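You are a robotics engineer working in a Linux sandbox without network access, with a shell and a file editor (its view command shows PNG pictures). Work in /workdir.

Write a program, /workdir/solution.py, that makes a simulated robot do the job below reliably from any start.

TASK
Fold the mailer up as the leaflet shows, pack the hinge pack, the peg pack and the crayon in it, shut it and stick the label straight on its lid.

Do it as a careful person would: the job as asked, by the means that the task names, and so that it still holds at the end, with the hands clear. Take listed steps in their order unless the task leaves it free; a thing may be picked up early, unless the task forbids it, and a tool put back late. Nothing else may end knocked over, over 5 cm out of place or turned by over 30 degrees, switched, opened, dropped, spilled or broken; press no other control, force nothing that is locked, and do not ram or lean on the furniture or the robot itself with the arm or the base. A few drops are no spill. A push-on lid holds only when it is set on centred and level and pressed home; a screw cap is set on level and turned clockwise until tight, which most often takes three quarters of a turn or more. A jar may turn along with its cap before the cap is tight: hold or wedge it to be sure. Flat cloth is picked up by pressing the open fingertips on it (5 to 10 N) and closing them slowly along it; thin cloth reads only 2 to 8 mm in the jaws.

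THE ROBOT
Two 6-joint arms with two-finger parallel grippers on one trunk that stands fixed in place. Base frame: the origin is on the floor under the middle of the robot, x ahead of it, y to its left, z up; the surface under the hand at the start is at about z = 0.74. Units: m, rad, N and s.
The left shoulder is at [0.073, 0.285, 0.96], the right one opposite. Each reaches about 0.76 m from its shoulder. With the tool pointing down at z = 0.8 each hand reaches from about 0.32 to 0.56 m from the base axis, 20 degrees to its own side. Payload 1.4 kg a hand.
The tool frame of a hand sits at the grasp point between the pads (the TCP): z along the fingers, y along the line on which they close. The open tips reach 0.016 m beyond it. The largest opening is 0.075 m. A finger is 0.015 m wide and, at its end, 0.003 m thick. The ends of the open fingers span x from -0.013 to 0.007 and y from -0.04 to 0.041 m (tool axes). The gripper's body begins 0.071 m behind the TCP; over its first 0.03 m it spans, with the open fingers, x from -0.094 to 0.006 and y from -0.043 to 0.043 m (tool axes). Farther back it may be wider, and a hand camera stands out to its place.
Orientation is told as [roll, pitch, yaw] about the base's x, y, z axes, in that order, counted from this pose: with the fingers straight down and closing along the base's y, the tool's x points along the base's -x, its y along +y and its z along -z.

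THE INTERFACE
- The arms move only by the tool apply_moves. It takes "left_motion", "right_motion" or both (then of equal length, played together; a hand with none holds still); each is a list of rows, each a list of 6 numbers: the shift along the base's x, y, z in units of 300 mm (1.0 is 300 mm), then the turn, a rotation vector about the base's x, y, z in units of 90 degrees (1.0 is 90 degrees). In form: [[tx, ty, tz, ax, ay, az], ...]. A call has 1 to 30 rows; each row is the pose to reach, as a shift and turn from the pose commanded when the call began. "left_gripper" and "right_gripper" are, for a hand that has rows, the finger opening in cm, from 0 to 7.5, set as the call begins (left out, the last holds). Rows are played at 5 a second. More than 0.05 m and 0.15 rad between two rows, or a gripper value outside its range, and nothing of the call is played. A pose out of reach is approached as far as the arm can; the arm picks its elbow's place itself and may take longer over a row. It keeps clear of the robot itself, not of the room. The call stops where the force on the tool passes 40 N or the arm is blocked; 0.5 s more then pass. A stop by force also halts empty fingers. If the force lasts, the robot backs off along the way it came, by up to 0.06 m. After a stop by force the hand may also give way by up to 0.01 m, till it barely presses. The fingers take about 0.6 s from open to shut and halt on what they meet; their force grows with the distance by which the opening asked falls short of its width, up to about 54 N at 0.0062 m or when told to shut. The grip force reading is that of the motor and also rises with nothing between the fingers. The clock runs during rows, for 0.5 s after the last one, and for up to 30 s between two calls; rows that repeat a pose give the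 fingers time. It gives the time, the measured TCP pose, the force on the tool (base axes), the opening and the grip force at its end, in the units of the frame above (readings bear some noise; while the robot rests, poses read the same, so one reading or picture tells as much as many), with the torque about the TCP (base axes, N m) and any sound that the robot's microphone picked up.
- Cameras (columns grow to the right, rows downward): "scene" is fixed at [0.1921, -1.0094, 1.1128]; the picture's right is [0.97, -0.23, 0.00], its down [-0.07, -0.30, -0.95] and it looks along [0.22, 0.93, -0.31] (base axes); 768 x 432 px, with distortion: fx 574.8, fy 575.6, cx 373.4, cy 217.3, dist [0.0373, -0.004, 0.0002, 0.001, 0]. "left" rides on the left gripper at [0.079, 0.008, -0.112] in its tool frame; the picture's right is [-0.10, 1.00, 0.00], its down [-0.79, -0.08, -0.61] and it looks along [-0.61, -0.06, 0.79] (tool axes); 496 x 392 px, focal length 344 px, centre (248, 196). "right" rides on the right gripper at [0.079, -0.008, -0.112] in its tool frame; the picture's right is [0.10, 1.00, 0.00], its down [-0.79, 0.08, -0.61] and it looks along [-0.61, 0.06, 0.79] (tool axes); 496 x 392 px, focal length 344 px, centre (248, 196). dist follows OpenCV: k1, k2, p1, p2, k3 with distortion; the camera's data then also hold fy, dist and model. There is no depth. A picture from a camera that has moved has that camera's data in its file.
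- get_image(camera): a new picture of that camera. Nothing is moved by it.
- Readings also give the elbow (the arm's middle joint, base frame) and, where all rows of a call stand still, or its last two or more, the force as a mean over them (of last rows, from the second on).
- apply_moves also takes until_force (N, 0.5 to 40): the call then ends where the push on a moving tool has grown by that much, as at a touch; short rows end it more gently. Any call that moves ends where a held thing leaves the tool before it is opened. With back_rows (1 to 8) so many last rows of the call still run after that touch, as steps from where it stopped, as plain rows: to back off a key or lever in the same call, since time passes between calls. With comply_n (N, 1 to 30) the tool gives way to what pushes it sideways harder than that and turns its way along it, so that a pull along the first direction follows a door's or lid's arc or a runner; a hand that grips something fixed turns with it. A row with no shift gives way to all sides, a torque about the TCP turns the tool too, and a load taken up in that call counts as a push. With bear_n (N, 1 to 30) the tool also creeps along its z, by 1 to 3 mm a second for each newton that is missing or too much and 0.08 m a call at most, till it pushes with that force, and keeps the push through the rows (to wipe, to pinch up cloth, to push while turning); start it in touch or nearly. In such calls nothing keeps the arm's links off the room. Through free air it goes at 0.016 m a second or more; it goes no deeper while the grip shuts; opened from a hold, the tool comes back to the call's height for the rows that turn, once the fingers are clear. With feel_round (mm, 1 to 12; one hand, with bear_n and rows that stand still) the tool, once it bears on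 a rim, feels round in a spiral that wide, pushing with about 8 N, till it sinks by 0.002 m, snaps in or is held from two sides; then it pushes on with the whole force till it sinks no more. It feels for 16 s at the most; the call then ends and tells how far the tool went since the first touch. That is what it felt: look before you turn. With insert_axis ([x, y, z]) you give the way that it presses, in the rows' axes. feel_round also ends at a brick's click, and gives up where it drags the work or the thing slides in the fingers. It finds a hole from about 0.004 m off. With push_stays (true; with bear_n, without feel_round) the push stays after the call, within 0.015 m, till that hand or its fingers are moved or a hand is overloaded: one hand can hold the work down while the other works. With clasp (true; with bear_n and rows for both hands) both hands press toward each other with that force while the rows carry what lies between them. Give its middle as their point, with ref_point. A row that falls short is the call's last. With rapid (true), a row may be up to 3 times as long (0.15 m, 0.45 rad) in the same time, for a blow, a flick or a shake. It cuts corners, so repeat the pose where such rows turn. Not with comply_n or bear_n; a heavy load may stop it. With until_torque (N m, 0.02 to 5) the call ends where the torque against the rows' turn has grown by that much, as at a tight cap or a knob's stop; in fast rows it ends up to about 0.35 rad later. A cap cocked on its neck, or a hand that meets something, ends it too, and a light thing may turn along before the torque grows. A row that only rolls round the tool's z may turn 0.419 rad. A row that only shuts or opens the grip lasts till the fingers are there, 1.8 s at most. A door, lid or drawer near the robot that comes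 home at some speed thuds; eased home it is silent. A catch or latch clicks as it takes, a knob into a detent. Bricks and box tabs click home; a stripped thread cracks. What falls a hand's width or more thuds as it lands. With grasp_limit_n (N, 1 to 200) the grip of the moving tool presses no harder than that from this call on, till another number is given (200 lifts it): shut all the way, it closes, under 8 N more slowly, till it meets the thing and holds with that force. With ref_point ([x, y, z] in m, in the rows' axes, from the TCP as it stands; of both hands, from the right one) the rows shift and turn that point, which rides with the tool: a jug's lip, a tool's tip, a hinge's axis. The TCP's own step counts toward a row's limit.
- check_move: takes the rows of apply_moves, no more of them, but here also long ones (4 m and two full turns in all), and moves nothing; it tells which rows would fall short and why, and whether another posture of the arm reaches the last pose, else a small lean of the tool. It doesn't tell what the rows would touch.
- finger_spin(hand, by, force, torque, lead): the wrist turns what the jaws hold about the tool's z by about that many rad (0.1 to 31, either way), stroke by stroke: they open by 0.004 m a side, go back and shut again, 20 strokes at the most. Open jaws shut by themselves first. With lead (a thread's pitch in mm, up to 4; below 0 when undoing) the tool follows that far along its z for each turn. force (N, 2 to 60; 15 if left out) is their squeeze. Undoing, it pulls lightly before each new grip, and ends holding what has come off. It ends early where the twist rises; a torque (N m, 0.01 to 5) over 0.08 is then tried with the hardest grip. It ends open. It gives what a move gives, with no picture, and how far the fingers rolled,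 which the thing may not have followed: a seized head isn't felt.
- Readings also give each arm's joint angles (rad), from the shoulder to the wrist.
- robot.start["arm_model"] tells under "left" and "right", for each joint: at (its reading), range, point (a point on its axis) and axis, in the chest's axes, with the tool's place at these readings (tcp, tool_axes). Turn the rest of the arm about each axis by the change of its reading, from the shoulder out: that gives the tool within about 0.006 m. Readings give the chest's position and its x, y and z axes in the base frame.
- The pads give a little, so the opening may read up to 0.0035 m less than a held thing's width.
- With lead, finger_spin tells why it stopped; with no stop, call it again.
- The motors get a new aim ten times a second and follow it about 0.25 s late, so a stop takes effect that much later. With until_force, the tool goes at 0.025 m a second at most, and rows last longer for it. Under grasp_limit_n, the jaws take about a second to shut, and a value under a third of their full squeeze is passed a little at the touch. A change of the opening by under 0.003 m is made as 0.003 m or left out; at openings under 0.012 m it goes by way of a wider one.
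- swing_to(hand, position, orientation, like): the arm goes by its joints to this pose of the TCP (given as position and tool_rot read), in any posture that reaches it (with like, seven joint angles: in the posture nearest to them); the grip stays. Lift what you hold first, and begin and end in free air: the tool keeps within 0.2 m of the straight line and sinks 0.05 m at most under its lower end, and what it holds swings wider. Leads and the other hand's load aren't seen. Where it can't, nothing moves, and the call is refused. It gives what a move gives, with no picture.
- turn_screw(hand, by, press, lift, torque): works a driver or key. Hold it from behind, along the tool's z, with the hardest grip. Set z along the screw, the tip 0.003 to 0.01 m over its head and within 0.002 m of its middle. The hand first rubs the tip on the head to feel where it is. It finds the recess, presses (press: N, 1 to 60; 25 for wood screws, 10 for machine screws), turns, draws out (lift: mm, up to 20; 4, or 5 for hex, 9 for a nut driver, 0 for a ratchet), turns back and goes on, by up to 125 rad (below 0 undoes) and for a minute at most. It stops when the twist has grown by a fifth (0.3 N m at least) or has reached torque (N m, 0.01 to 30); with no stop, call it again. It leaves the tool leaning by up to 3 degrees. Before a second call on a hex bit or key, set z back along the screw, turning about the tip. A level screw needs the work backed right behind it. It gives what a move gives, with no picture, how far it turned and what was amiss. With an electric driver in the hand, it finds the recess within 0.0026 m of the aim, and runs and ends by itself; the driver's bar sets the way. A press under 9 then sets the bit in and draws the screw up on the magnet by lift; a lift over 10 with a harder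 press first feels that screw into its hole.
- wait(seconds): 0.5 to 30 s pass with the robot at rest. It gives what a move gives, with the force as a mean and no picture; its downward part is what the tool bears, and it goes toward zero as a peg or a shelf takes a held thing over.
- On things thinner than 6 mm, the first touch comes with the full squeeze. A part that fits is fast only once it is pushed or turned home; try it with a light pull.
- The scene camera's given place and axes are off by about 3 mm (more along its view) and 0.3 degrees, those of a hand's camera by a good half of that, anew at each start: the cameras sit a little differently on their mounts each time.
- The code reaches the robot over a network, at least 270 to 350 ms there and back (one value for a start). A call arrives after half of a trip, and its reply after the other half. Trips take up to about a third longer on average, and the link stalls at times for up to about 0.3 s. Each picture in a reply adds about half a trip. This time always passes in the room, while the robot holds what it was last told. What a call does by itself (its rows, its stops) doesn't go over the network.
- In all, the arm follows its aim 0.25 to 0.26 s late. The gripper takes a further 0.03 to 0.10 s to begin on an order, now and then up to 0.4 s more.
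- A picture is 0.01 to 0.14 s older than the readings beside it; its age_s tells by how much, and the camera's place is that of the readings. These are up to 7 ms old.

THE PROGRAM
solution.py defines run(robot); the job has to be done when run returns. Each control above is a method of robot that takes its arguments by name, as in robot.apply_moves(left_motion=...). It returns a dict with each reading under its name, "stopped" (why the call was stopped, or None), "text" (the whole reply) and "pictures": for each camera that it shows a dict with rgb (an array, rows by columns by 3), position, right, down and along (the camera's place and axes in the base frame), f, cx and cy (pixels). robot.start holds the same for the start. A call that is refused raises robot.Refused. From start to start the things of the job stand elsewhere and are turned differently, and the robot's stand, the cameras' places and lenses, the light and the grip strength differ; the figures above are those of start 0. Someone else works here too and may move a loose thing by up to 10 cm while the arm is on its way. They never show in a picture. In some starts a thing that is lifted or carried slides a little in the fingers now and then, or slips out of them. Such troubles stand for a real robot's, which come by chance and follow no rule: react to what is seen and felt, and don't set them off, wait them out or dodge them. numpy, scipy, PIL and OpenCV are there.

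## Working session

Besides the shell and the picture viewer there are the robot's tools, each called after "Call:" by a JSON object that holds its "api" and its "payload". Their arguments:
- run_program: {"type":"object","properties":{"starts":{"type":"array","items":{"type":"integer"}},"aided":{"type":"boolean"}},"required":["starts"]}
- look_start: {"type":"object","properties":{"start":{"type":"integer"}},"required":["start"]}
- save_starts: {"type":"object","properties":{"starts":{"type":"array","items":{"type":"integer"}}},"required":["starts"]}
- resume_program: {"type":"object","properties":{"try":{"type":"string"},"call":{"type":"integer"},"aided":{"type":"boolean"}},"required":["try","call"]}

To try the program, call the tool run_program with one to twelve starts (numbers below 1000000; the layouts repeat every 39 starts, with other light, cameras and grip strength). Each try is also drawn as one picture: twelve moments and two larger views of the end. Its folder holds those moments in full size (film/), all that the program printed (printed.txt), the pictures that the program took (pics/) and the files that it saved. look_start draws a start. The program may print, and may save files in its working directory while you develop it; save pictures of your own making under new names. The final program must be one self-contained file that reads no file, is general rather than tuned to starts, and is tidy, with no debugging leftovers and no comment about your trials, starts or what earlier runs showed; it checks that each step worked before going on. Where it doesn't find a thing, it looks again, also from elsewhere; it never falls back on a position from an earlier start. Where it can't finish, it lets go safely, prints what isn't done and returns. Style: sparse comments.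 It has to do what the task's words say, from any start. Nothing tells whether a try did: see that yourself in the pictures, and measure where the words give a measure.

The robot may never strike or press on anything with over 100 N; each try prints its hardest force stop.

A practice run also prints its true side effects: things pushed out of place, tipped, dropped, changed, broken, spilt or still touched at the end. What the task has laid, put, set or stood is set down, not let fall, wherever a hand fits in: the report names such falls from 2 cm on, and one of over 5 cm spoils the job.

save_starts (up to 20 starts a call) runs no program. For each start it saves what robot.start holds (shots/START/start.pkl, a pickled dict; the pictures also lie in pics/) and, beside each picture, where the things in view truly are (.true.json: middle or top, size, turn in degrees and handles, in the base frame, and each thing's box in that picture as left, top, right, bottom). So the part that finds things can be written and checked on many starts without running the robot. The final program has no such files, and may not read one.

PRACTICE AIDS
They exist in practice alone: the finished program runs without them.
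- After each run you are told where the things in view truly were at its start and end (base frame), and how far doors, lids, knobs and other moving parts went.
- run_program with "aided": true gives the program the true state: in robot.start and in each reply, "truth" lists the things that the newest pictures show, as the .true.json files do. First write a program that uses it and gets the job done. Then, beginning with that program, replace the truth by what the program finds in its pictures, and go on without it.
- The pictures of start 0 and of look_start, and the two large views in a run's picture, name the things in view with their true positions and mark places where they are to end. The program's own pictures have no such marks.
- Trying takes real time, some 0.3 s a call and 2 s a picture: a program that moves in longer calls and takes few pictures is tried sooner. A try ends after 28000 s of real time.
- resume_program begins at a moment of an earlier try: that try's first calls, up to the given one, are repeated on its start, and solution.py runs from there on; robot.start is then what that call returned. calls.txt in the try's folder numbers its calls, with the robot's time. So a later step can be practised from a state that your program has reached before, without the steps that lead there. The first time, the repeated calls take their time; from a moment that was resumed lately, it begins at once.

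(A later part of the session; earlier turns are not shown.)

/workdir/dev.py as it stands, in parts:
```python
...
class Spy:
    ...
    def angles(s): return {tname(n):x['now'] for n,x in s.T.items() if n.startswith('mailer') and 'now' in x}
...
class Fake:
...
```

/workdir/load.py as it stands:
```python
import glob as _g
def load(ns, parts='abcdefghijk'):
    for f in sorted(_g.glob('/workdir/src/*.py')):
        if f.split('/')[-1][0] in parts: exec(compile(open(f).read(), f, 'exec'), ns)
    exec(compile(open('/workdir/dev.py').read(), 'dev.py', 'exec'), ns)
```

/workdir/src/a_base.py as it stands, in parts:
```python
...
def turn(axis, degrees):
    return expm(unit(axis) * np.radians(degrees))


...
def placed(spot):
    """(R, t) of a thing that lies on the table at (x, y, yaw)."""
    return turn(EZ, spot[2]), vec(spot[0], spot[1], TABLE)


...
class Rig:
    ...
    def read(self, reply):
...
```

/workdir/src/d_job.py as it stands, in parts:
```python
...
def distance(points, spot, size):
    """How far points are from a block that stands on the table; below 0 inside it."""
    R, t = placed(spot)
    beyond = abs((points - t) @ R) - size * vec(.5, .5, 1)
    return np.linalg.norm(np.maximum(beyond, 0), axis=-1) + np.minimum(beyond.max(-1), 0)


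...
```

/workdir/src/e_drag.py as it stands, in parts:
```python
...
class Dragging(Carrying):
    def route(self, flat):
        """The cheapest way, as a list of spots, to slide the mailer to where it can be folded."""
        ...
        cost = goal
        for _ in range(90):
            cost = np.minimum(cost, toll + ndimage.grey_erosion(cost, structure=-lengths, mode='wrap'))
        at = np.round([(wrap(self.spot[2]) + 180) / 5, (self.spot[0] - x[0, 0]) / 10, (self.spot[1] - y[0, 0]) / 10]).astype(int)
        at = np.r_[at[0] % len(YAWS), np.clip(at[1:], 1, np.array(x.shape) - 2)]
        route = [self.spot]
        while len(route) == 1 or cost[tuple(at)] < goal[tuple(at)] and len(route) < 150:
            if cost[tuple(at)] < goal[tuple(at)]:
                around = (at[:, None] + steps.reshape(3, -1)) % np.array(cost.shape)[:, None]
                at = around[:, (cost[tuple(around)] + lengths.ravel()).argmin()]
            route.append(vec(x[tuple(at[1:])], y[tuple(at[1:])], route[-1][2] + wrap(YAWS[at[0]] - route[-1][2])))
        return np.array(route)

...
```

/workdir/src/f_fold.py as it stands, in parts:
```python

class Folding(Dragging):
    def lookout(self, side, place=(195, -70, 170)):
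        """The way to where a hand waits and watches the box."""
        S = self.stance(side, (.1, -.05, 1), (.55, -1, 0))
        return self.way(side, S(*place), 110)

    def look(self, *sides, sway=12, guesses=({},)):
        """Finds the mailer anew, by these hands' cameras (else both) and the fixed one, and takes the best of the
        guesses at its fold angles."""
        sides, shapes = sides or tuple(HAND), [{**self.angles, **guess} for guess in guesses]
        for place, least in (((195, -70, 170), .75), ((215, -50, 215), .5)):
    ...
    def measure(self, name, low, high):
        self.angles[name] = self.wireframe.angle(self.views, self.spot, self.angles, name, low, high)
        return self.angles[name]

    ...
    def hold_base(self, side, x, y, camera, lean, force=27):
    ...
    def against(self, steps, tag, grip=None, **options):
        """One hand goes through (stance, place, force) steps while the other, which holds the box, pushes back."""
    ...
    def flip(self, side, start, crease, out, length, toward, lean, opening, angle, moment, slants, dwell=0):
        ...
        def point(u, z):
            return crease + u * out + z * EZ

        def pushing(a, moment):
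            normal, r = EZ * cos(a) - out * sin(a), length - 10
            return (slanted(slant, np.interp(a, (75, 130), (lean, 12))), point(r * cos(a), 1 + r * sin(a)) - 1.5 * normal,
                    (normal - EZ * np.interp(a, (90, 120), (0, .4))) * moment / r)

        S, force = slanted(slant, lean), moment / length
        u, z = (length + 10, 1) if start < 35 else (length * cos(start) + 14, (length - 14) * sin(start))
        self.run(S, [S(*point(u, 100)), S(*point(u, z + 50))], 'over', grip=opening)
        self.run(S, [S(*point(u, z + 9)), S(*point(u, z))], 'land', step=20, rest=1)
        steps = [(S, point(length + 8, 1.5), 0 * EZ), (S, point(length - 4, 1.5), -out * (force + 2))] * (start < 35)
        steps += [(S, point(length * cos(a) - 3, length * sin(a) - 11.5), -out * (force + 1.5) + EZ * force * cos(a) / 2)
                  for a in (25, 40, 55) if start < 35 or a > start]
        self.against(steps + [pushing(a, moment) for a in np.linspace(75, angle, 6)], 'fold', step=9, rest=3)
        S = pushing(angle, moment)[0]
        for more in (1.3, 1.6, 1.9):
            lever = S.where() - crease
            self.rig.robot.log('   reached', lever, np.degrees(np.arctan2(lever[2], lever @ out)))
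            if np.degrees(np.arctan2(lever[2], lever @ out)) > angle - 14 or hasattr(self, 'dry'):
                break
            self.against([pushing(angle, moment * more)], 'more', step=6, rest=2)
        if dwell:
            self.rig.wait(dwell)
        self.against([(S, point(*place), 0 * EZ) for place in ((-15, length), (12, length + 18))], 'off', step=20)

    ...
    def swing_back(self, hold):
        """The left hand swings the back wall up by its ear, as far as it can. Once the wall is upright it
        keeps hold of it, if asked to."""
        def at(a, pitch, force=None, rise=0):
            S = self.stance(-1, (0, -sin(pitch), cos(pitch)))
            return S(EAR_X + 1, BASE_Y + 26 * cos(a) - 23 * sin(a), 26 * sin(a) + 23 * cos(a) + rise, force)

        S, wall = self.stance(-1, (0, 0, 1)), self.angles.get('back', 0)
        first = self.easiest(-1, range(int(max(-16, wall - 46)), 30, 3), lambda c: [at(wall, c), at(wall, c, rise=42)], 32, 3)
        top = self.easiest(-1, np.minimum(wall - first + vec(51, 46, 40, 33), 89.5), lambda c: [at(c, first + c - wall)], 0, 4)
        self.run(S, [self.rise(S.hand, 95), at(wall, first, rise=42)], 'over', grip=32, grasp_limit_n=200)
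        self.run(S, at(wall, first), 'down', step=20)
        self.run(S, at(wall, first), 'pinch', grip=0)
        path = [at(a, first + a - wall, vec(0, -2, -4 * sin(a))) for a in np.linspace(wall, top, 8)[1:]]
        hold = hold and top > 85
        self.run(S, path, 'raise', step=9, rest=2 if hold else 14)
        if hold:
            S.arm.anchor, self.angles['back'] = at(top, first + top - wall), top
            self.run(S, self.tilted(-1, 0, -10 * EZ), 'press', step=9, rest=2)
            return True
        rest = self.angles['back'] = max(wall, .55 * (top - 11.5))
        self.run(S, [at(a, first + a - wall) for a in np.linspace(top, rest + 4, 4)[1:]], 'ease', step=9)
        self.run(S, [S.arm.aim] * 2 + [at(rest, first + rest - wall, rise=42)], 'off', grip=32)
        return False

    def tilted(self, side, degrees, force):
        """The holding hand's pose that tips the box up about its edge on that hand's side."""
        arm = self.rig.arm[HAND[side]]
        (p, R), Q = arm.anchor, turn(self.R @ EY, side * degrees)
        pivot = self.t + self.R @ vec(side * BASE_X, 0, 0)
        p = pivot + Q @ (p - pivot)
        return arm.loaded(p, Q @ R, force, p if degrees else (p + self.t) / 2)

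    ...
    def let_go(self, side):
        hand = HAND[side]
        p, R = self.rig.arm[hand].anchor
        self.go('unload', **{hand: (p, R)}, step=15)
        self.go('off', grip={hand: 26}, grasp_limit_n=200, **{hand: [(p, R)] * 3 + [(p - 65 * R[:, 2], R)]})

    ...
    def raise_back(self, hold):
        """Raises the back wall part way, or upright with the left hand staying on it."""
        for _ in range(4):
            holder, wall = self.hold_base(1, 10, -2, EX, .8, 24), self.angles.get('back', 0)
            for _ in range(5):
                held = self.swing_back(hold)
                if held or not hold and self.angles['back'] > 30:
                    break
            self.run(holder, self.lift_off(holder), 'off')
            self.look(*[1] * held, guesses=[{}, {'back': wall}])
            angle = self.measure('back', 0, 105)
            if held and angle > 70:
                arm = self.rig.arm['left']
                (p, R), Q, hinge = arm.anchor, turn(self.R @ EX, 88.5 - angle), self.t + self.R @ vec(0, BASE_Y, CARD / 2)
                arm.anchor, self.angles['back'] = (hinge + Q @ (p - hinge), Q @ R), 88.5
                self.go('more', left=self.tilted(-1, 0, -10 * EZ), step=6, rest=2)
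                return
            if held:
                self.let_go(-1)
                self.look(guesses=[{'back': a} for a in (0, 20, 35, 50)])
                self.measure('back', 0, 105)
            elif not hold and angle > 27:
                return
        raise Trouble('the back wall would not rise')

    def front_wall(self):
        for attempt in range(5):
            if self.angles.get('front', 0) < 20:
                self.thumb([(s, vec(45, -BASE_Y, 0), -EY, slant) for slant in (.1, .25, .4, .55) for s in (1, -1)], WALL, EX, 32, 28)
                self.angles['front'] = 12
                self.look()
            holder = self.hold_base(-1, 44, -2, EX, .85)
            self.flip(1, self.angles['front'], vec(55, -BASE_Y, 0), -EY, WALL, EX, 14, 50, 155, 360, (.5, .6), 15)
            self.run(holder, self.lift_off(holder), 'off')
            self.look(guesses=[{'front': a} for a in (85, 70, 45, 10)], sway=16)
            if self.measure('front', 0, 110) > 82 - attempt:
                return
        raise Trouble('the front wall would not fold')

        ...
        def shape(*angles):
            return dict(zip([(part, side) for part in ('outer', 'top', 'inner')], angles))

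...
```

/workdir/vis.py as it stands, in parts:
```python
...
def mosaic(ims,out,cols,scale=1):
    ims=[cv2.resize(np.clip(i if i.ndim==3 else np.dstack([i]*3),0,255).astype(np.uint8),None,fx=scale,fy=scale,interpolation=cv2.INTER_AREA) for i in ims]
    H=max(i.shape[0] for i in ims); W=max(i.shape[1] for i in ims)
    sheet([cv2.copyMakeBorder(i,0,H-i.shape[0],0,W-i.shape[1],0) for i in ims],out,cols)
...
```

```bash
cd /workdir && cut -c1-210 runs/035_start25/log.txt | sed -E 's/ (fe|be)L\??=-?[0-9]+//g' | tail -28; echo; awk '/== raised at/{f=1} f' runs/056_start26/log.txt | sed -E 's/ (fe|be)L\??=-?[0-9]+//g' | cut -c1-210 | head -30
```

```text
135 img right M385,6,-95 tR=74 iR=105 oR=90 beR?=90 feR=90 F=83 B=89
136 up t326 R(96,-8,82) d(1,-0,-3) F(-1,-0,-1) g30  M385,6,-95 tR=74 iR=105 oR=90 beR?=90 feR=90 F?=83 B=89
137 shut t328 R(93,-6,75) d(-1,2,3) F(0,-0,1) g0  M385,6,-95 tR=74 iR=105 oR=90 beR?=90 feR=90 F?=83 B=89
138 land t329 R(94,-7,63) d(-0,1,3) F(-0,-0,1) g0  M385,6,-95 tR=74 iR=105 oR=90 beR?=90 feR=90 F=83 B=89
139 push t331 R(96,-10,58) d(-7,9,10) F(1,-0,2) g0  M385,6,-95 tR=76 iR=103 oR=90 beR?=90 feR=90 F=83 B=89

140 push t333 R(97,-11,57) d(-16,21,21) F(-1,-0,8) g0  heard: click, click M384,6,-95 tR=81 iR=98 oR=90 beR?=90 feR=90 F=88 B=89

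141 push t335 R(97,-11,56) d(-27,36,33) F(0,-1,14) g0  M384,6,-95 tR=84 iR=97 oR=90 beR?=90 feR=90 F=88 B=89

142 push t337 R(99,-12,53) d(-42,55,47) F(-1,-2,23) g0  M384,6,-95 tR=94 iR=86 oR=90 beR?=90 feR=90 F=88 B=89
 -0.222, 1.202]
right joints allow a turn about the tool's z of: [1.396, -2.967]
chest position: [-0.0003, 0.0001, 0.9599]
chest axes: [[1.0, 0.0, 0.0003], [0.0, 1.0, -0.0001], [-0.0003, 0.0001, 1.0]]
143 off t340 R(100,-13,99) d(1,-1,-4) F(-0,-0,-1) g0  M385,5,-94 tR=93 iR=86 oR=90 beR?=90 feR=89 F?=88 B=89
144 img right M385,5,-94 tR=93 iR=86 oR=90 beR?=90 feR=89 F?=88 B=89
== pressed at call 144, real 44s
145 open t343 L(-96,38,25) d(0,-0,-0) F(0,-1,-0) g25  M385,5,-94 tR=93 iR=86 oR=90 beR?=90 feR=89 F?=88 B=89
146 img scene M385,5,-94 tR=93 iR=86 oR=90 beR?=90 feR=89 F?=88 B?=89
147 img left M385,5,-94 tR=93 iR=86 oR=90 beR?=90 feR=89 F?=88 B?=89

== raised at call 364, real 2295s
365 over t1088 L(-93,22,28) d(40,33,53) F(-0,-4,11) g2 R(241,-11,14) d(1,1,2) F(-1,0,2) g0  M400,-107,-85t7 F=81 feR?=84 oL=7 B=92 beR?=86 L?=-4
366 under t1090 R(204,-13,6) d(17,4,-4) F(5,-0,0) g0  M403,-102,-86t7 F?=81 feR?=84 oL=7 B=92 beR?=86 L?=-4
367 lower t1092 L(-91,25,29) d(23,34,48) F(-5,-2,11) g2 R(177,-14,44) d(8,2,-6) F(2,1,-0) g0  M403,-101,-86 F?=81 feR=84 oR=28 tR=11 iR=10 B=92 beR?=86 L?=-4
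368 up t1096 R(80,-14,93) d(12,7,-2) F(3,-1,1) g0  M403,-101,-86 F?=81 feR=89 oR=88 tR=14 iR=13 B?=92 beR?=86 L?=-4 wR=-3
   FOLLOW [ 2.   2.  -0.1]
369 open t1098 R(81,-16,79) d(-5,9,10) F(-0,-1,5) g46  M402,-101,-87 F?=81 feR=90 oR=90 tR=24 iR=35 B?=92 beR?=86 L?=-4 wR=-5
370 over t1101 R(91,-18,43) d(-15,23,14) F(-1,0,1) g47  M402,-102,-87 F?=81 feR=89 oR=86 tR=23 iR=106 B?=92 beR=89 L?=-4 wR?=-5
371 down t1104 R(79,-14,19) d(-7,9,7) F(-0,-2,0) g42  M402,-103,-87 F?=81 feR=89 oR=90 tR=18 iR=129 B?=92 beR=90 L?=-4 wR?=-5
372 close t1106 R(80,-12,20) d(-6,0,-3) F(-0,0,-1) g30 STOP5r held thing left the tool; the commanded p M406,-102,-87t2 F?=81 feR=90 oR=90 tR=23 iR=131 B?=92 beR=90 L?=-4 wR?=-5
375  t1115 L(-87,24,29) d(22,29,41) F(-1,-1,10) g2 R(80,-14,19) d(-5,1,1) F(-0,1,-1) g30  M402,-103,-87 F?=81 feR=90 oR=90 tR=23 iR=131 B?=92 beR=90 L?=-4 wR?=-5
376  t1118 L(-87,24,29) d(26,35,48) F(-2,0,10) g2 R(81,-15,20) d(-5,-3,-3) F(0,-2,-2) g30  M403,-103,-87 F?=81 feR=90 oR=90 tR=23 iR=131 B?=92 beR=90 L?=-4 wR?=-5
377 close t1120 R(85,-11,21) d(-6,1,-5) F(1,0,1) g21 STOP3r held thing left the tool; the commanded p M406,-102,-87t2 F?=81 feR=90 oR=90 tR=38 iR=127 B?=92 beR=91 L?=-4 wR?=-5
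380  t1130 L(-87,25,29) d(22,30,41) F(-2,-1,9) g2 R(86,-13,21) d(-3,-1,-4) F(-1,0,-2) g20  M404,-103,-87 F?=81 feR=90 oR=90 tR=40 iR=126 B?=92 beR=90 L?=-4 wR?=-5
381  t1131 L(-87,24,29) d(26,36,49) F(-2,-0,12) g2 R(87,-13,21) d(-4,-1,-5) F(-1,1,-2) g20  M403,-103,-87 F?=81 feR=90 oR=90 tR=40 iR=126 B?=92 beR=90 L?=-4 wR?=-5
382 close t1134 R(88,-11,23) d(-6,1,-4) F(0,-0,0) g13 STOP3r held thing left the tool; the commanded p M408,-103,-87t2 F?=81 feR=90 oR=90 tR=52 iR=122 B?=92 beR=90 L?=-4 wR?=-5
385  t1143 L(-86,25,29) d(23,30,41) F(-2,0,7) g2 R(90,-13,23) d(-3,-2,-4) F(0,-0,0) g13  M404,-104,-87 F?=81 feR=90 oR=90 tR=52 iR=122 B?=92 beR=90 L?=-4 wR?=-5
386  t1145 L(-86,24,29) d(27,36,49) F(-1,-0,10) g2 R(91,-14,23) d(-3,-2,-5) F(-1,1,-0) g13  M404,-105,-87 F?=81 feR=90 oR=90 tR=52 iR=122 B?=92 beR=90 L?=-4 wR?=-5
387 deep t1146 R(92,-13,21) d(-4,-1,4) F(-0,0,2) g13  M404,-105,-87 F?=81 feR=90 oR=90 tR=53 iR=122 B?=92 beR=90 L?=-4 wR?=-5
388 flush t1148 L(-92,27,28) d(78,42,60) F(3,-3,16) g2 R(96,-11,20) d(-36,18,11) F(-5,-1,4) g8  M405,-105,-86 F?=81 feR=90 oR=90 tR=56 iR=123 B?=92 beR=90 L?=-4 wR?=-5
389 slide t1151 R(100,-13,5) d(-38,35,16) F(-6,3,3) g18  M405,-105,-86 F?=81 feR=90 oR=90 tR=59 iR=121 B?=92 beR=90 L?=-4 wR?=-5
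390 ease t1153 L(-90,25,28) d(45,38,54) F(0,-0,9) g2 R(93,-12,12) d(-5,0,-2) F(-1,-1,0) g17  M405,-105,-86 F?=81 feR=90 oR=90 tR=54 iR=120 B?=92 beR=90 L?=-4 wR?=-5
391 off t1155 R(95,-13,75) d(0,-1,-3) F(-0,0,-1) g16  M405,-105,-86 F?=81 feR=84 oR=52 tR=32 iR=78 B?=92 beR=88 L?=-4
392 shut t1157 R(94,-7,76) d(1,1,2) F(0,-1,-1) g0  M405,-105,-86 F?=81 feR=84 oR=52 tR=32 iR=78 B?=92 beR=88 L?=-4
393 land t1158 R(93,-7,64) d(0,1,4) F(0,0,2) g0  M405,-105,-86 F?=81 feR=84 oR=50 tR=34 iR=85 B?=92 beR=88 L?=-4
394 seat t1161 R(93,-8,63) d(-5,33,27) F(1,-1,11) g0  M405,-105,-86 F?=81 feR=85 oR=50 tR=33 iR=86 B?=92 beR=88 L?=-4
395 seat t1163 R(94,-8,62) d(-9,57,41) F(-0,-0,18) g0  M405,-105,-86 F?=81 feR=86 oR=50 tR=33 iR=86 B?=92 beR=88 L?=-4
396 off t1165 R(93,-10,79) d(-0,-1,-3) F(-0,0,-1) g0  M405,-105,-86 F?=81 feR=84 oR=51 tR=32 iR=78 B?=92 beR=88 L?=-4
   clicks 0
397 look t1168 R(195,-71,170) d(0,-1,-0) F(-0,1,1) g0  M405,-105,-86 F=82 feR?=84 oR?=51 tR=32 iR?=78 B=92 beR?=88 L=-5
```

```bash
cd /workdir && for f in runs/02[5-9]*/log.txt runs/03*/log.txt runs/055*/log.txt; do grep -E " (t[LR])\??=" $f | grep -E "^[0-9]+ (open|over|up|down|press|flap|bend)" | head -4 | sed -E "s#^#${f:5:11} #; s/ t[0-9]+ / /; s/ d\([^)]*\)//g; s/ M[^ ]+//; s/\?//g" | cut -c1-170; done | head -70
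```

```text
028_start25 93 up R(77,-17,97) F(1,-1,0) g0  tR=12 iR=10 feL=84 oR=91 beR=87 feR=95 F=78 beL=93 B=80
028_start25 94 open R(83,-17,79) F(1,-1,2) g58  tR=34 iR=13 feL=84 oR=93 beR=105 feR=102 F=78 beL=95 B=80
028_start25 95 over R(85,-17,36) F(0,-1,3) g58  tR=68 iR=54 feL=84 oR=90 beR=93 feR=95 F=78 beL=95 B=80
029_start25 107 open R(98,-1,17) F(-1,-1,1) g16  tR=54 iR=116 feL=84 oR=90 beR=90 feR=90 F=81 beL=92 B=80
029_start25 108 open R(98,-1,17) F(-0,-0,1) g30  tR=53 iR=109 feL=84 oR=89 beR=89 feR=89 F=80 beL=92 B=80
030_start25 102 open R(97,-3,20) F(0,-0,-1) g15  tR=53 iR=118 feL=84 oR=90 beR=90 feR=90 F=80 beL=92 B=80
030_start25 103 up R(98,-4,26) F(-2,1,-2) g15  tR=52 iR=118 feL=84 oR=90 beR=90 feR=90 F=80 beL=92 B=80
030_start25 109 open R(98,-4,20) F(-1,-1,0) g16  tR=54 iR=116 feL=84 oR=90 beR=90 feR=90 F=81 beL=92 B=80
030_start25 110 up R(98,-4,27) F(-1,1,-2) g15  tR=53 iR=117 feL=84 oR=90 beR=90 feR=90 F=81 beL=92 B=80
031_start25 102 open R(97,-4,21) F(1,-1,-0) g16  tR=52 iR=117 feL=84 oR=90 beR=90 feR=90 F=80 beL=92 B=80
031_start25 103 up R(97,-5,30) F(-1,0,-2) g16  tR=51 iR=116 feL=84 oR=90 beR=90 feR=90 F=80 beL=92 B=80
031_start25 109 open R(98,-2,23) F(-0,-0,1) g16  tR=54 iR=114 feL=84 oR=90 beR=90 feR=90 F=80 beL=92 B=80
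031_start25 110 up R(98,-3,31) F(-1,1,-1) g16  tR=52 iR=113 feL=84 oR=90 beR=89 feR=89 F=80 beL=92 B=80
032_start25 95 up R(78,-16,97) F(1,1,0) g0  tR=16 iR=13 feL=81 oR=90 beR=87 feR=90 F=79 beL=88 B=88
032_start25 96 open R(81,-12,83) F(1,1,4) g46  tR=38 iR=13 feL=81 oR=90 beR=87 feR=91 F=79 beL=88 B=88
032_start25 97 over R(86,-16,62) F(0,1,3) g46  tR=62 iR=14 feL=81 oR=90 beR=90 feR=92 F=79 beL=88 B=88
032_start25 98 over R(92,-17,50) F(-1,-0,4) g46  tR=75 iR=25 feL=81 oR=86 beR=89 feR=89 F=79 beL=88 B=88
033_start25 97 up R(76,-17,97) F(1,-1,1) g0  tR=14 iR=12 feL=84 oR=90 beR=87 feR=90 F=80 beL=93 B=89
033_start25 98 open R(82,-13,83) F(1,-1,3) g46  tR=34 iR=13 feL=84 oR=90 beR=90 feR=90 F=80 beL=95 B=89
033_start25 99 over R(85,-14,64) F(-1,1,3) g46  tR=56 iR=14 feL=84 oR=90 beR=90 feR=90 F=80 beL=95 B=89
033_start25 100 over R(94,-15,53) F(-0,-1,6) g46  tR=84 iR=14 feL=84 oR=82 beR=89 feR=87 F=80 beL=95 B=89
034_start25 108 open R(95,-9,21) F(1,-1,-0) g17  tR=69 iR=100 feL=84 oR=89 beR=89 feR=89 F=80 beL=95 B=89
034_start25 109 up R(96,-11,36) F(-1,0,-1) g17  tR=66 iR=98 feL=84 oR=89 beR=89 feR=89 F=80 beL=95 B=89
034_start25 114 open R(96,-13,17) F(2,-1,-0) g17  tR=72 iR=107 feL=84 oR=90 beR=90 feR=90 F=80 beL=94 B=89
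034_start25 115 up R(96,-13,37) F(0,0,0) g17  tR=72 iR=107 feL=84 oR=90 beR=90 feR=90 F=80 beL=95 B=89
035_start25 136 up R(96,-8,82) F(-1,-0,-1) g30  tR=74 iR=105 feL=84 oR=90 beR=90 feR=90 F=83 beL=93 B=89
035_start25 145 open L(-96,38,25) F(0,-1,-0) g25  tR=93 iR=86 feL=84 oR=90 beR=90 feR=89 F=88 beL=87 B=89
036_start25 149 over R(93,-8,86) F(-0,-0,0) g28  tR=93 iR=86 feL=84 oR=90 beR=90 feR=89 F=88 beL=87 B=89
036_start25 150 down R(92,-9,34) F(-1,0,0) g28  tR=93 iR=86 feL=84 oR=90 beR=90 feR=89 F=88 beL=87 B=89
036_start25 153 over L(-241,-12,13) F(1,-1,1) g0 R(100,-9,32) F(-1,-2,12) g9  tR=93 iR=88 feL=84 oR=90 beR=90 feR=90 F=88 beL=87 B=89
036_start25 156 up L(-76,-15,97) F(-2,-1,0) g0  tR=94 iR=87 feL=90 oR=90 beR=90 feR=90 oL=90 tL=20 F=88 iL=13 beL=87 B=89
037_start25 149 over R(94,-8,86) F(0,1,-0) g28  tR=93 iR=86 feL=84 oR=90 beR=90 feR=89 F=88 beL=87 B=89
037_start25 150 down R(93,-9,34) F(-1,0,1) g28  tR=93 iR=86 feL=84 oR=90 beR=90 feR=89 F=88 beL=87 B=89
037_start25 153 over L(-241,-11,13) F(-0,0,2) g0 R(100,-9,32) F(1,-2,14) g9  tR=93 iR=88 feL=84 oR=90 beR=90 feR=90 F=88 beL=87 B=89
037_start25 156 up L(-77,-17,96) F(-3,-1,-0) g0  tR=94 iR=87 feL=90 oR=90 beR=90 feR=90 oL=90 tL=19 F=88 iL=13 beL=87 B=89
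038_start25 149 over R(94,-8,86) F(0,1,-0) g28  tR=93 iR=86 feL=84 oR=90 beR=90 feR=89 F=88 beL=87 B=89
038_start25 150 down R(93,-9,34) F(-1,0,1) g28  tR=93 iR=86 feL=84 oR=90 beR=90 feR=89 F=88 beL=87 B=89
038_start25 153 over L(-240,-11,14) F(-1,1,1) g0 R(101,-9,32) F(0,-2,13) g9  tR=93 iR=88 feL=84 oR=90 beR=90 feR=90 F=88 beL=87 B=89
038_start25 156 up L(-77,-16,97) F(-3,-0,0) g0  tR=94 iR=86 feL=90 oR=90 beR=90 feR=90 oL=90 tL=19 F=88 iL=13 beL=87 B=89
039_start25 149 over R(94,-9,85) F(0,1,-0) g28  tR=93 iR=86 feL=84 oR=90 beR=90 feR=89 F=88 beL=87 B=89
039_start25 150 down R(94,-9,34) F(1,-0,1) g28  tR=93 iR=86 feL=84 oR=90 beR=90 feR=89 F=88 beL=87 B=89
039_start25 153 over L(-240,-11,13) F(1,0,1) g0 R(100,-9,30) F(-0,-2,12) g9  tR=93 iR=88 feL=84 oR=90 beR=90 feR=90 F=88 beL=87 B=89
039_start25 156 up L(-77,-17,97) F(-2,-0,0) g0  tR=94 iR=86 feL=90 oR=90 beR=90 feR=90 oL=90 tL=18 F=88 iL=13 beL=87 B=89
055_start12 200 up R(83,-18,94) F(3,-2,1) g0  feL=84 feR=89 F=77 oR=88 tR=13 iR=11 beL=88 beR=91 B=92 L=-5 wR=-2
055_start12 201 open R(83,-15,82) F(-0,-0,3) g46  feL=84 feR=91 F=77 oR=90 tR=28 iR=29 beL=88 beR=91 B=92 L=-5 wR=-5
055_start12 202 over R(86,-15,49) F(-3,2,3) g47  feL=84 feR=91 F=77 oR=90 tR=29 iR=94 beL=89 beR=91 B=92 L=-5 wR=-5
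055_start12 203 down R(77,-13,19) F(-0,0,1) g42  feL=84 feR=91 F=77 oR=90 tR=26 iR=122 beL=89 beR=92 B=92 L=-5 wR=-5
055_start22 250 up R(77,-17,97) F(4,-3,0) g0  beL=90 B=91 feL=84 F=76 feR=90 oR=90 tR=12 iR=9 beR=87
055_start22 251 open R(80,-15,85) F(1,-2,2) g46  beL=90 B=91 feL=84 F=76 feR=92 oR=90 tR=35 iR=13 beR=87
055_start22 252 over R(85,-15,48) F(-6,2,2) g47  beL=90 B=91 feL=84 F=76 feR=88 oR=85 tR=61 iR=57 beR=89
055_start22 253 down R(78,-12,20) F(-0,-1,2) g42  beL=90 B=91 feL=84 F=76 feR=89 oR=89 tR=53 iR=98 beR=89
055_start25 204 up R(79,-18,95) F(2,1,1) g0  tR=11 iR=9 feL=84 oR=90 beR=89 feR=91 F=74 beL=89 B=90
055_start25 205 open R(82,-15,82) F(0,0,3) g46  tR=40 iR=13 feL=84 oR=90 beR=89 feR=93 F=74 beL=90 B=90
055_start25 206 over R(91,-16,48) F(-2,1,4) g46  tR=57 iR=74 feL=84 oR=88 beR=89 feR=88 F=74 beL=90 B=90
055_start25 207 down R(73,-11,22) F(-1,-1,2) g42  tR=46 iR=99 feL=84 oR=89 beR=89 feR=89 F=74 beL=89 B=90
055_start6/ 281 up R(77,-16,97) F(3,0,1) g0  L=-3 beL=89 B=91 beR=89 iR=10 tR=12 oR=90 feR=90 F=75 feL=84
055_start6/ 282 open R(80,-13,83) F(1,0,1) g46  L=-3 beL=89 B=91 beR=90 iR=13 tR=40 oR=90 feR=93 F=75 feL=84
055_start6/ 283 over R(90,-14,46) F(-4,2,5) g47  L=-3 beL=89 B=91 beR=89 iR=79 tR=57 oR=88 feR=89 F=75 feL=84
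055_start6/ 284 down R(73,-12,21) F(0,-0,2) g42  L=-3 beL=89 B=91 beR=89 iR=98 tR=49 oR=89 feR=89 F=75 feL=84
```

```bash
cd /workdir && grep -B22 "== raised" runs/056_start26/log.txt | sed -E 's/ (fe|be)[LR]\??=-?[0-9]+//g' | cut -c1-170; for s in 12 22 25 6; do grep -E "^[0-9]+ (raise|press|more|over|under|lower|up) " runs/055_start$s/log.txt | grep -E "B\??=(8|9)" | head -7 | sed -E 's/^[0-9]+ ([a-z]+) .* B\??=([0-9]+).*/\1 \2/' | tr '\n' ' '; echo; done
```

```text
350 img left M391,-109,-84 F?=81 B?=45
351 img right M391,-109,-84 F?=81 B?=45
352 img scene M391,-109,-84 F?=81 B?=45
   LOOK err [-1.  -5.   0.2] moved [ 0.  -1.   1.2] score 0.97 !!!
   MEASURE B 45 true 45 
   choice 0 10
353 over t1059 R(11,-1,83) d(1,1,3) F(0,-2,1) g0  M391,-109,-84 F=81 B=45
354 hold t1062 R(12,-6,1) d(-30,56,52) F(2,-1,24) g0  M391,-109,-84 F=81 B=45
   choice 8 10
   choice 88.0 10
355 over t1065 L(-92,55,80) d(4,-1,4) F(-2,-3,-0) g32  M391,-109,-84 F=81 B=45
356 down t1067 L(-93,56,38) d(2,-0,3) F(-1,-1,0) g32  M391,-109,-84 F=81 B=45
357 pinch t1068 L(-94,55,38) d(2,-1,3) F(1,0,1) g2  M391,-109,-84 F=81 B=45
358 raise t1072 L(-95,24,32) d(13,11,29) F(-2,-4,10) g2  M391,-109,-84 F=81 B=87
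359 press t1074 L(-96,24,30) d(41,21,50) F(-3,-7,16) g2  M391,-109,-84 F=81 B=88
360 off t1076 R(11,-5,81) d(-1,1,-1) F(1,-2,0) g0  M397,-108,-84 F=81 B=89 L=-4
361 look t1080 R(194,-70,169) d(-1,-0,-1) F(0,-0,-1) g0  M398,-108,-84 F=81 B=89 L=-4
362 img right M398,-108,-84 F=81 B=89 L=-4
363 img scene M398,-108,-84 F=81 B=89 L=-4
   LOOK err [-1.  -5.3 -0.5] moved [ 7.   0.6 -0.7] score 1.35 !!!
   MEASURE B 87 true 89 
364 more t1084 L(-90,23,29) d(43,30,50) F(-1,-3,13) g2  M400,-108,-85 F=81 B=91 L=-4
== raised at call 364, real 2295s
raise 83 raise 90 press 91 more 92 over 92 under 92 lower 92 
raise 86 press 86 more 90 over 91 under 91 lower 91 up 91 
raise 88 press 88 more 89 over 90 under 90 lower 90 up 90 
raise 82 raise 90 press 90 more 90 over 91 under 91 lower 91 
```

```bash
cd /workdir && awk '/== B at/{f=1} f' runs/056_start26/log.txt | grep -vE 'img|choice|LOOK|level' | sed -E 's/ (fe|be)[LR]\??=-?[0-9]+//g' | cut -c1-150 | sed -n 9,40p
```

```text
227 over t696 L(-46,-3,82) d(-2,-1,2) F(-1,-2,1) g0  M385,-110,-89 F=13
228 hold t700 L(-53,-12,-9) d(93,77,91) F(-4,-3,30) g0  M385,-110,-89 F=13
229 over t703 R(55,-96,59) d(0,2,2) F(-1,-1,2) g50  M385,-110,-89 F=13
230 land t705 R(56,-97,9) d(1,0,1) F(-0,0,-1) g50  M385,-110,-89 F=13
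231 fold t713 L(-51,-11,-9) d(89,95,88) F(-6,3,26) g0 R(56,16,45) d(-7,2,17) F(2,-5,15) g50  M391,-112,-85 F=136
232  t715 L(-51,-11,-9) d(93,93,91) F(-3,3,27) g0 R(56,17,43) d(-9,9,29) F(2,-7,22) g50  M391,-112,-85 F=137
   reached [ 0.9 47.4 36.5] 142.4129634481761
233  t730  M391,-112,-85 F=138
234 off t732 L(-51,-10,-8) d(90,72,90) F(-4,-0,29) g0 R(53,-40,81) d(-2,2,0) F(-1,1,0) g50  M391,-112,-85 F=82
235 off t735 L(-51,-10,71) d(-1,-0,-1) F(0,-0,-0) g0  M391,-112,-85 F=82
236 look t739 L(-195,-71,169) d(0,-1,-1) F(0,0,1) g0 R(194,-70,170) d(-1,-0,0) F(-1,-1,-0) g0  M391,-112,-85 F=82
   MEASURE F 76 true 82 !!!
240 over t749 L(-46,-3,81) d(-2,-1,1) F(0,0,0) g0  M391,-112,-85 F=82
241 hold t753 L(-55,-11,-9) d(99,75,94) F(-4,-2,29) g0  M391,-112,-85 F=82
242 over t756 R(56,-51,102) d(1,1,2) F(1,-0,1) g50  M391,-112,-85 F=82
243 land t758 R(56,-51,51) d(1,1,2) F(-1,-0,1) g50  M391,-112,-85 F=82
244 fold t764 L(-53,-13,-9) d(97,86,93) F(-5,0,31) g0 R(63,10,15) d(-0,1,1) F(0,-1,-1) g50  M391,-112,-85 F=82
   reached [ 8.7 39.5  9.1] 166.97073856833768
245  t780  M391,-113,-85 F=82
246 off t782 L(-54,-12,-9) d(93,65,92) F(-6,-2,29) g0 R(56,-38,81) d(1,3,-1) F(0,2,-0) g50  M391,-113,-85 F=82
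247 off t785 L(-54,-13,70) d(-1,-1,-1) F(2,1,-1) g0  M391,-113,-85 F=82
248 look t789 L(-194,-72,166) d(1,-2,-4) F(1,-1,0) g0 R(193,-69,170) d(-2,1,0) F(-0,-1,-1) g0  M391,-113,-85 F?=82
   MEASURE F 74 true 82 !!!
252 over t798 R(132,2,82) d(2,2,2) F(-0,-0,0) g0  M391,-113,-85 F=82
253 hold t801 R(132,-0,0) d(-11,22,43) F(3,1,21) g0  M391,-113,-85 F=82
254 over t805 L(-125,-68,92) d(-0,-1,2) F(-1,-1,1) g44  M391,-113,-85 F=82
255 down t806 L(-124,-59,30) d(0,-1,2) F(0,-0,0) g44  M391,-113,-85 F=82
256 pinch t808 L(-124,-50,29) d(-3,-6,-1) F(-1,-2,0) g18  M391,-113,-85 F=83
257 turn t815 L(-65,-46,29) d(3,-3,-1) F(0,-1,0) g3  M391,-113,-85 F=83
258 back t817 L(-88,-30,31) d(2,-1,-1) F(1,1,-1) g3  M391,-113,-85 F=82
259 off t820 L(-97,-37,91) d(-1,-0,-4) F(1,-0,0) g24  M391,-113,-85 F=82
260 off t821 R(130,-1,79) d(-2,-0,-1) F(-0,-1,-1) g0  M391,-113,-85 F=82
```

```bash
cd /workdir && grep -E "stroke|BLANK|grasp" runs/056_start26/log.txt | cut -c1-120; cat > /tmp/map.py <<'EOF'
exec(open('/workdir/vis.py').read())
ims=[]
for a in sys.argv[1:]:
    run,name=a.split(':'); ck=pickle.load(open(f'/workdir/runs/{run}/ck_{name}.pkl','rb')); s=int(run.split('start')[1])
    class F(Fake):
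        def __init__(z): Fake.__init__(z,s%39); z.start=dict(z.start,**ck['start'])
    j=Dragging(F()); j.__dict__.update(ck['job'])
    im=np.full(GROUND.shape[:2]+(3,),255,np.uint8); im[j.taken]=(90,90,90); im[j.inland<0]=(200,200,200)
    for n,b in j.blocks.items(): im[distance(GROUND+EZ,*b)<0]=(0,0,255) if n in SIZES else (200,0,0)
    im=cv2.resize(im,None,fx=2,fy=2,interpolation=0)
    r=j.route(name=='survey')
    for sp,c in((r[0],(0,160,0)),(r[-1],(0,140,255))):
        R,t=placed(sp)
        for o in OUTLINES: cv2.polylines(im,[np.round(((np.array(o)@R[:2,:2].T+t[:2]-GROUND[0,0,:2])/CELL*2)[:,::-1]).astype(np.int32)],True,c)
    print(a,r[0],r[-1]); ims.append(im[::-1,::-1][20:340,40:520].copy())
mosaic(ims,'v/m.png',2)
EOF
python /tmp/map.py 056_start26:survey 056_start26:B
```

```text
   BLANK [ 435.8 -194.1  -59.7] offset [6.8 0.9 0.3]
   grasp hinge pack 10 -1 [437.8 182.5 184. ] 0
   grasp peg pack 10 -1 [546.9  84.5 148. ] 29
   BLANK [ 435.7 -195.1  -59.8] offset [ 6.7 -0.1  0.2]
   stroke [ 435.7 -195.1  -59.8] [ 390. -130.  -90.] goal [ 390. -130.  -90.] [array([359.1, -19.8, 412. ,  60. ]), arra
   BLANK [ 398.3 -138.5  -83.2] offset [ 7.3  0.5 -0.2]
   stroke [ 398.3 -138.5  -83.2] [ 390. -130.  -90.] goal [ 390. -130.  -90.] [array([375.7,  50.1, 390. ,  60. ]), arra
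   BLANK [ 395.1 -132.7  -87. ] offset [ 8.1  0.3 -0. ]
   stroke [ 395.1 -132.7  -87. ] [ 390. -110.  -90.] goal [ 390. -110.  -90.] [array([363.2,  55.9, 368. ,  80. ]), arra
   BLANK [ 392.  -117.8  -88.9] offset [8.  1.2 0.1]
   BLANK [ 392.3 -118.9  -88.9] offset [8.3 0.1 0.1]
   stroke [ 390.3 -133.2  -88.6] [ 390. -100.  -90.] goal [ 390. -100.  -90.] [array([363.6,  56.2, 368. ,  90. ]), arra
056_start26:survey [ 435.8 -194.1  -59.7] [ 390. -120.  -95.]
056_start26:B [ 392.5 -113.3  -89. ] [ 390. -100.  -90.]
```

View /workdir/v/m.png

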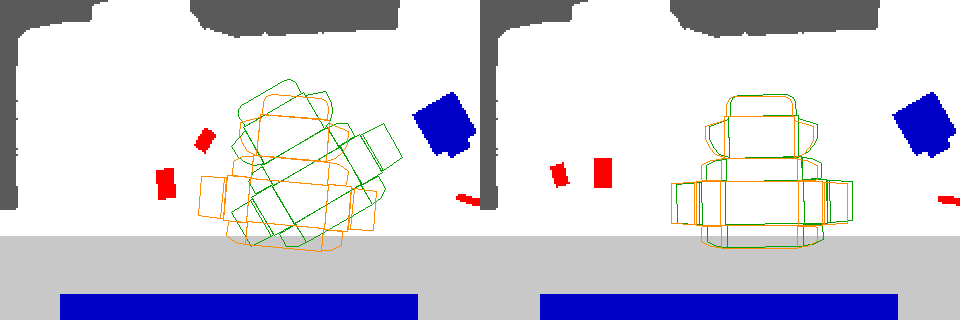

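```bash
cd /workdir && python - <<'EOF'
p='src/e_drag.py'; s=open(p).read()
s=s.replace('''                around = (at[:, None] + steps.reshape(3, -1)) % np.array(cost.shape)[:, None]
                at = around[:, (cost[tuple(around)] + lengths.ravel()).argmin()]''','''                around = (at[:, None] + steps[:, lengths > 0]) % np.array(cost.shape)[:, None]
                at = around[:, (cost[tuple(around)] + lengths[lengths > 0]).argmin()]''')
open(p,'w').write(s)
p='src/f_fold.py'; s=open(p).read()
old=s[s.index("        u, z = (length + 10, 1) if start < 35"):s.index("        S = pushing(angle, moment)[0]")]
new='''        if start < 35:
            first, steps = point(length + 10, 1), [(S, point(length + 8, 1.5), 0 * EZ), (S, point(length - 4, 1.5), -out * (force + 2))]
        else:
            first = point(length * cos(start) + 14, (length - 24) * sin(start))
            steps = [(S, point((length - 24) * cos(a), (length - 24) * sin(a)), -out * force * share) for a, share in ((start, 0), (start + 12, .7))]
        steps += [(S, point(length * cos(a) - 3, length * sin(a) - 11.5), -out * (force + 1.5) + EZ * force * cos(a) / 2)
                  for a in (25, 40, 55) if start < 35 or a > start + 15]
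        steps += [pushing(a, moment) for a in np.linspace(max(75, start + 25), angle, 6)]
        self.run(S, [S(*first[:2], 100), S(*first + 50 * EZ)], 'over', grip=opening)
        self.run(S, [S(*first + 9 * EZ), S(*first)], 'land', step=20, rest=1)
        self.against(steps, 'fold', step=9, rest=3)
'''
s=s.replace(old,new)
s=s.replace("for more in (1.3, 1.6, 1.9):","for more in (1.3, 1.6):").replace("> angle - 14 or","> angle - 17 or")
s=s.replace("self.hold_base(-1, 44, -2, EX, .85)","self.hold_base(-1, 40, 28, -EY, .3)")
s=s.replace("np.minimum(wall - first + vec(51, 46, 40, 33), 89.5)","np.minimum(wall - first + vec(51, 46, 40, 33), UPRIGHT)")
s=s.replace("hold = hold and top > 85","hold = bool(hold and top > UPRIGHT - 4)")
old=s[s.index("            if held and angle > 70:"):s.index("            if held:\n                self.let_go(-1)")]
new='''            if held and angle > 70:
                return self.trim_back()
'''
s=s.replace(old,new)
s=s.replace('''    def front_wall(self):''','''    def trim_back(self):
        """The side flaps only pass between the back ears and the lid's wings if the back wall is not quite upright."""
        arm = self.rig.arm['left']
        for _ in range(3):
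            miss = UPRIGHT - self.angles['back']
            if abs(miss) < 1.6:
                return
            (p, R), Q, hinge = arm.anchor, turn(self.R @ EX, miss), self.t + self.R @ vec(0, BASE_Y, CARD / 2)
            arm.anchor, self.angles['back'] = (hinge + Q @ (p - hinge), Q @ R), UPRIGHT
            self.go('trim', left=self.tilted(-1, 0, -10 * EZ), step=6, rest=2)
            self.look(1)
            self.measure('back', 70, 100)

    def front_wall(self):''')
s=s.replace("\n\nclass Folding(Dragging):","\n\nUPRIGHT = 86.\n\n\nclass Folding(Dragging):")
open(p,'w').write(s)
EOF
cat src/g_pack.py src/h_shut.py
```

```text
class Packing(Folding):
    def fold_up(self):
        self.bring(True, self.look_at_blank)
        self.look_at_blank(CLOSE_LOOKS, False)
        self.back_ears()
        if self.spot[0] < 376:
            self.raise_back(False)
        self.bring(False, lambda: self.look(sway=25))
        self.front_wall()
        self.front_ears()
        self.raise_back(True)
        self.side_walls()

    def inside(self, name):
        x, y, _ = self.R.T @ (placed(self.blocks[name][0])[1] - self.t)
        return abs(x) < 90 and abs(y) < 50

    def pack(self, name):
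        for _ in range(6):
            if self.inside(name):
                return
            taken = self.pick(name, [PACKING_LEAN])
            if taken is None:
                self.put_aside(name, self.covered([self.spot], [rectangle(-190, 190, -130, 130)]))
                continue
            spot = self.spot + self.R @ EX * PACKING[name] - 90 * EZ
            if not self.set_down(name, *taken, spot, CARD, 80, 8):
                self.search(name)
            self.view(HAND[taken[0]])
            self.look()
        raise Trouble(f'the {name} could not be packed')


class Shutting(Packing):
    """Places on the lid are told as (x, along it from its hinge, out from its inner face)."""

    @staticmethod
    def lid_axes(angle):
        return np.column_stack([EX, (0, -sin(angle), cos(angle)), (0, -cos(angle), -sin(angle))])

    def on_lid(self, side, angle, lean, opening, place, force=(0, 0, 0)):
        """(stance, place, force) for the finger that is on the lid's inner side."""
        A = self.lid_axes(angle)
        return self.stance(side, A @ lean, EX, A @ EZ * opening / 2), vec(0, BASE_Y + 1, 59.5) + A @ place, A @ force

    def pliers(self, side, opening, x, gap, force=(0, 0, 0), angle=0):
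        return self.on_lid(side, angle, (np.interp(x, (66, 120), (2.5, 1.3)), 1, 0), opening, (x, 50, gap), force)

    def hold_lid(self, side):
        for _ in range(3):
            S, place, _ = self.pliers(side, 0, 62, 0)
            self.run(S, self.way(side, S(*place + vec(95, 0, 50)), 110), 'beside', grip=40, grasp_limit_n=200)
            self.run(S, S(*place), 'around', step=20, rest=1)
            self.run(S, S.arm.aim, 'pinch', grip=0)
            S.arm.anchor = S(*place)
            if 1 < S.arm.width < 6:
                return
            self.run(S, [S.arm.aim] * 2 + [S(*place + 100 * EX)], 'off', grip=40)
            self.look()
        raise Trouble('the lid could not be taken hold of')

    def wing(self, side):
        """Sweeps a wing forward with one finger, then squeezes it flat on the lid, and holds on."""
        def at(a, opening=50, reach=32):
            normal = vec(-sin(a), 0, cos(a))
            x, _, gap = vec(LID_X + reach * cos(a), 0, reach * sin(a)) - 3 * normal
            return self.pliers(side, opening, x, gap, normal * 140 / reach)

        for _ in range(3):
            S, place, _ = self.pliers(side, 50, 165, 0)
            if S.where()[2] > 140:
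                self.run(S, self.way(side, S(*place), 110), 'beside', grip=50, grasp_limit_n=200)
            self.against([self.pliers(side, 50, 165, 0), self.pliers(side, 50, 160, -20), self.pliers(side, 50, 122, -18)],
                         'behind', grip=50, step=25)
            self.against([at(a) for a in (10, 30, 55, 80, 105, 132)], 'sweep', step=10)
            self.against([self.pliers(side, 26, 65, 20, (-1.5, 0, -1))], 'close', grip=26, step=8)
            self.against([self.pliers(side, 6, 66, 4.5)], 'close', grip=0, step=8)
            S, place, _ = self.pliers(side, 6, 66, 4.5)
            S.arm.anchor, self.angles['wing', side] = S(*place), 172
            if 4.2 < S.arm.width < 14:
                return
            self.leave_wing(side)
        raise Trouble('a wing of the lid would not fold')

    def leave_wing(self, side):
        self.against([self.pliers(side, 34, 70, 27, (-2, 0, 0)), self.pliers(side, 34, 90, 27), self.pliers(side, 34, 150, 20)],
                     'leave', grip=34, step=14)
        self.angles['wing', side] = 103

    def wings(self):
        self.hold_lid(-1)
        self.wing(1)
        S, place, _ = self.pliers(-1, 0, 165, 0)
        self.run(S, [S.arm.aim] * 2 + [S(*place)], 'off', grip=50)
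        self.wing(-1)
        self.leave_wing(1)

    def tuck(self, angle=35):
        """The left hand leans the lid forward; the right folds the tuck flap and takes that corner between its tips."""
        def at(a, opening=46, reach=30, moment=240):
            normal = vec(0, -sin(a), cos(a))
            place = vec(42, 104.7 + reach * cos(a), reach * sin(a)) - 3 * normal
            return self.corner(angle, opening, place, normal * moment / reach)

        path = [self.pliers(-1, 6, 66, 4.5, angle=a) for a in np.linspace(0, angle, 6)[1:]]
        self.run(path[0][0], [S(*place, -7 * EZ) for S, place, _ in path], 'lean', step=12, rest=1)
        path[-1][0].arm.anchor = path[-1][0](*path[-1][1])
        self.against([self.corner(angle, 50, place) for place in ((130, 140, -25), (42, 170, -35), (42, 146, -14))],
                     'behind', grip=50, step=25)
        for a, reach in ((10, 42), (30, 42), (55, 40), (80, 36), (100, 33)):
            self.against([at(a, 50, reach, 320)], 'sweep', step=10)
        S, place, _ = at(118, 32, 35, 0)
        self.against([(S, place, -3 * EZ)], 'close', grip=14, grasp_limit_n=14, step=6)

        def presser(*angles):
            return [S(*place, -4.5 * EZ) for S, place, _ in (self.corner(a, 32, (42, 89, 29)) for a in angles)]

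        holder = [self.pliers(-1, 6, 66, 4.5, angle=a) for a in (43, 51)]
        self.go('lower', step=10, left=[S(*place) for S, place, _ in holder], right=presser(43, 51))
        away = [self.pliers(-1, 16, x, gap, angle=a)[1] for x, gap, a in ((70, 10, 52), (88, 10, 57), (108, 10, 63), (122, 5, 60))]
        self.go('leave', grip={'left': 16}, step=14, rest=1, left=[holder[-1][0](*place) for place in away] + [self.stance(-1, (1.5, -.4, 1), EX)(135, 15, 100)],
                right=presser(52, 58, 65, 71, 74))

    def corner(self, angle, opening, place, force=(0, 0, 0), back=30):
        A = self.lid_axes(angle)
        S = self.stance(1, A @ vec(0, cos(back), -sin(back)) + .4 * EX, EX, A @ vec(0, sin(back), cos(back)) * opening / 2)
        return S, vec(0, BASE_Y + 1, 59.5) + A @ place, A @ force

    def press_lid(self):
        def at(angle, back, opening, force):
            S, place, _ = self.corner(angle, -opening, (42, 78, -1.5), back=back)
            return S(*place, -force * EZ)

        S = self.stance(1, EZ)
        self.run(S, at(73, 48, 44, 3), 'open', grip=44, step=10, rest=1)
        self.run(S, at(77, 60, 58, 4), 'open', grip=58, step=10, rest=1)
        self.run(S, [at(a, a - 15, 58, force) for a, force in ((83, 5), (88, 6), (90, 10))], 'press', step=5, rest=3)
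        self.run(S, [at(a, a - 15, 58, 0) for a in (90, 84, 60)], 'ease', step=10)

    def shut(self):
        self.wings()
        self.look(1)
        self.tuck()
        self.press_lid()
        del self.blocks['lid']
        self.angles.update({('wing', -1): 103, 'back': 91})
        self.look(sway=20, guesses=[{'lid': 91, 'tuck': 88}, {'lid': 78, 'tuck': 98}, {'lid': 62, 'tuck': 65}, {'lid': 45, 'tuck': 65}])
        if self.measure('lid', 20, 95) < 86:
            raise Trouble('the lid would not stay shut')
```

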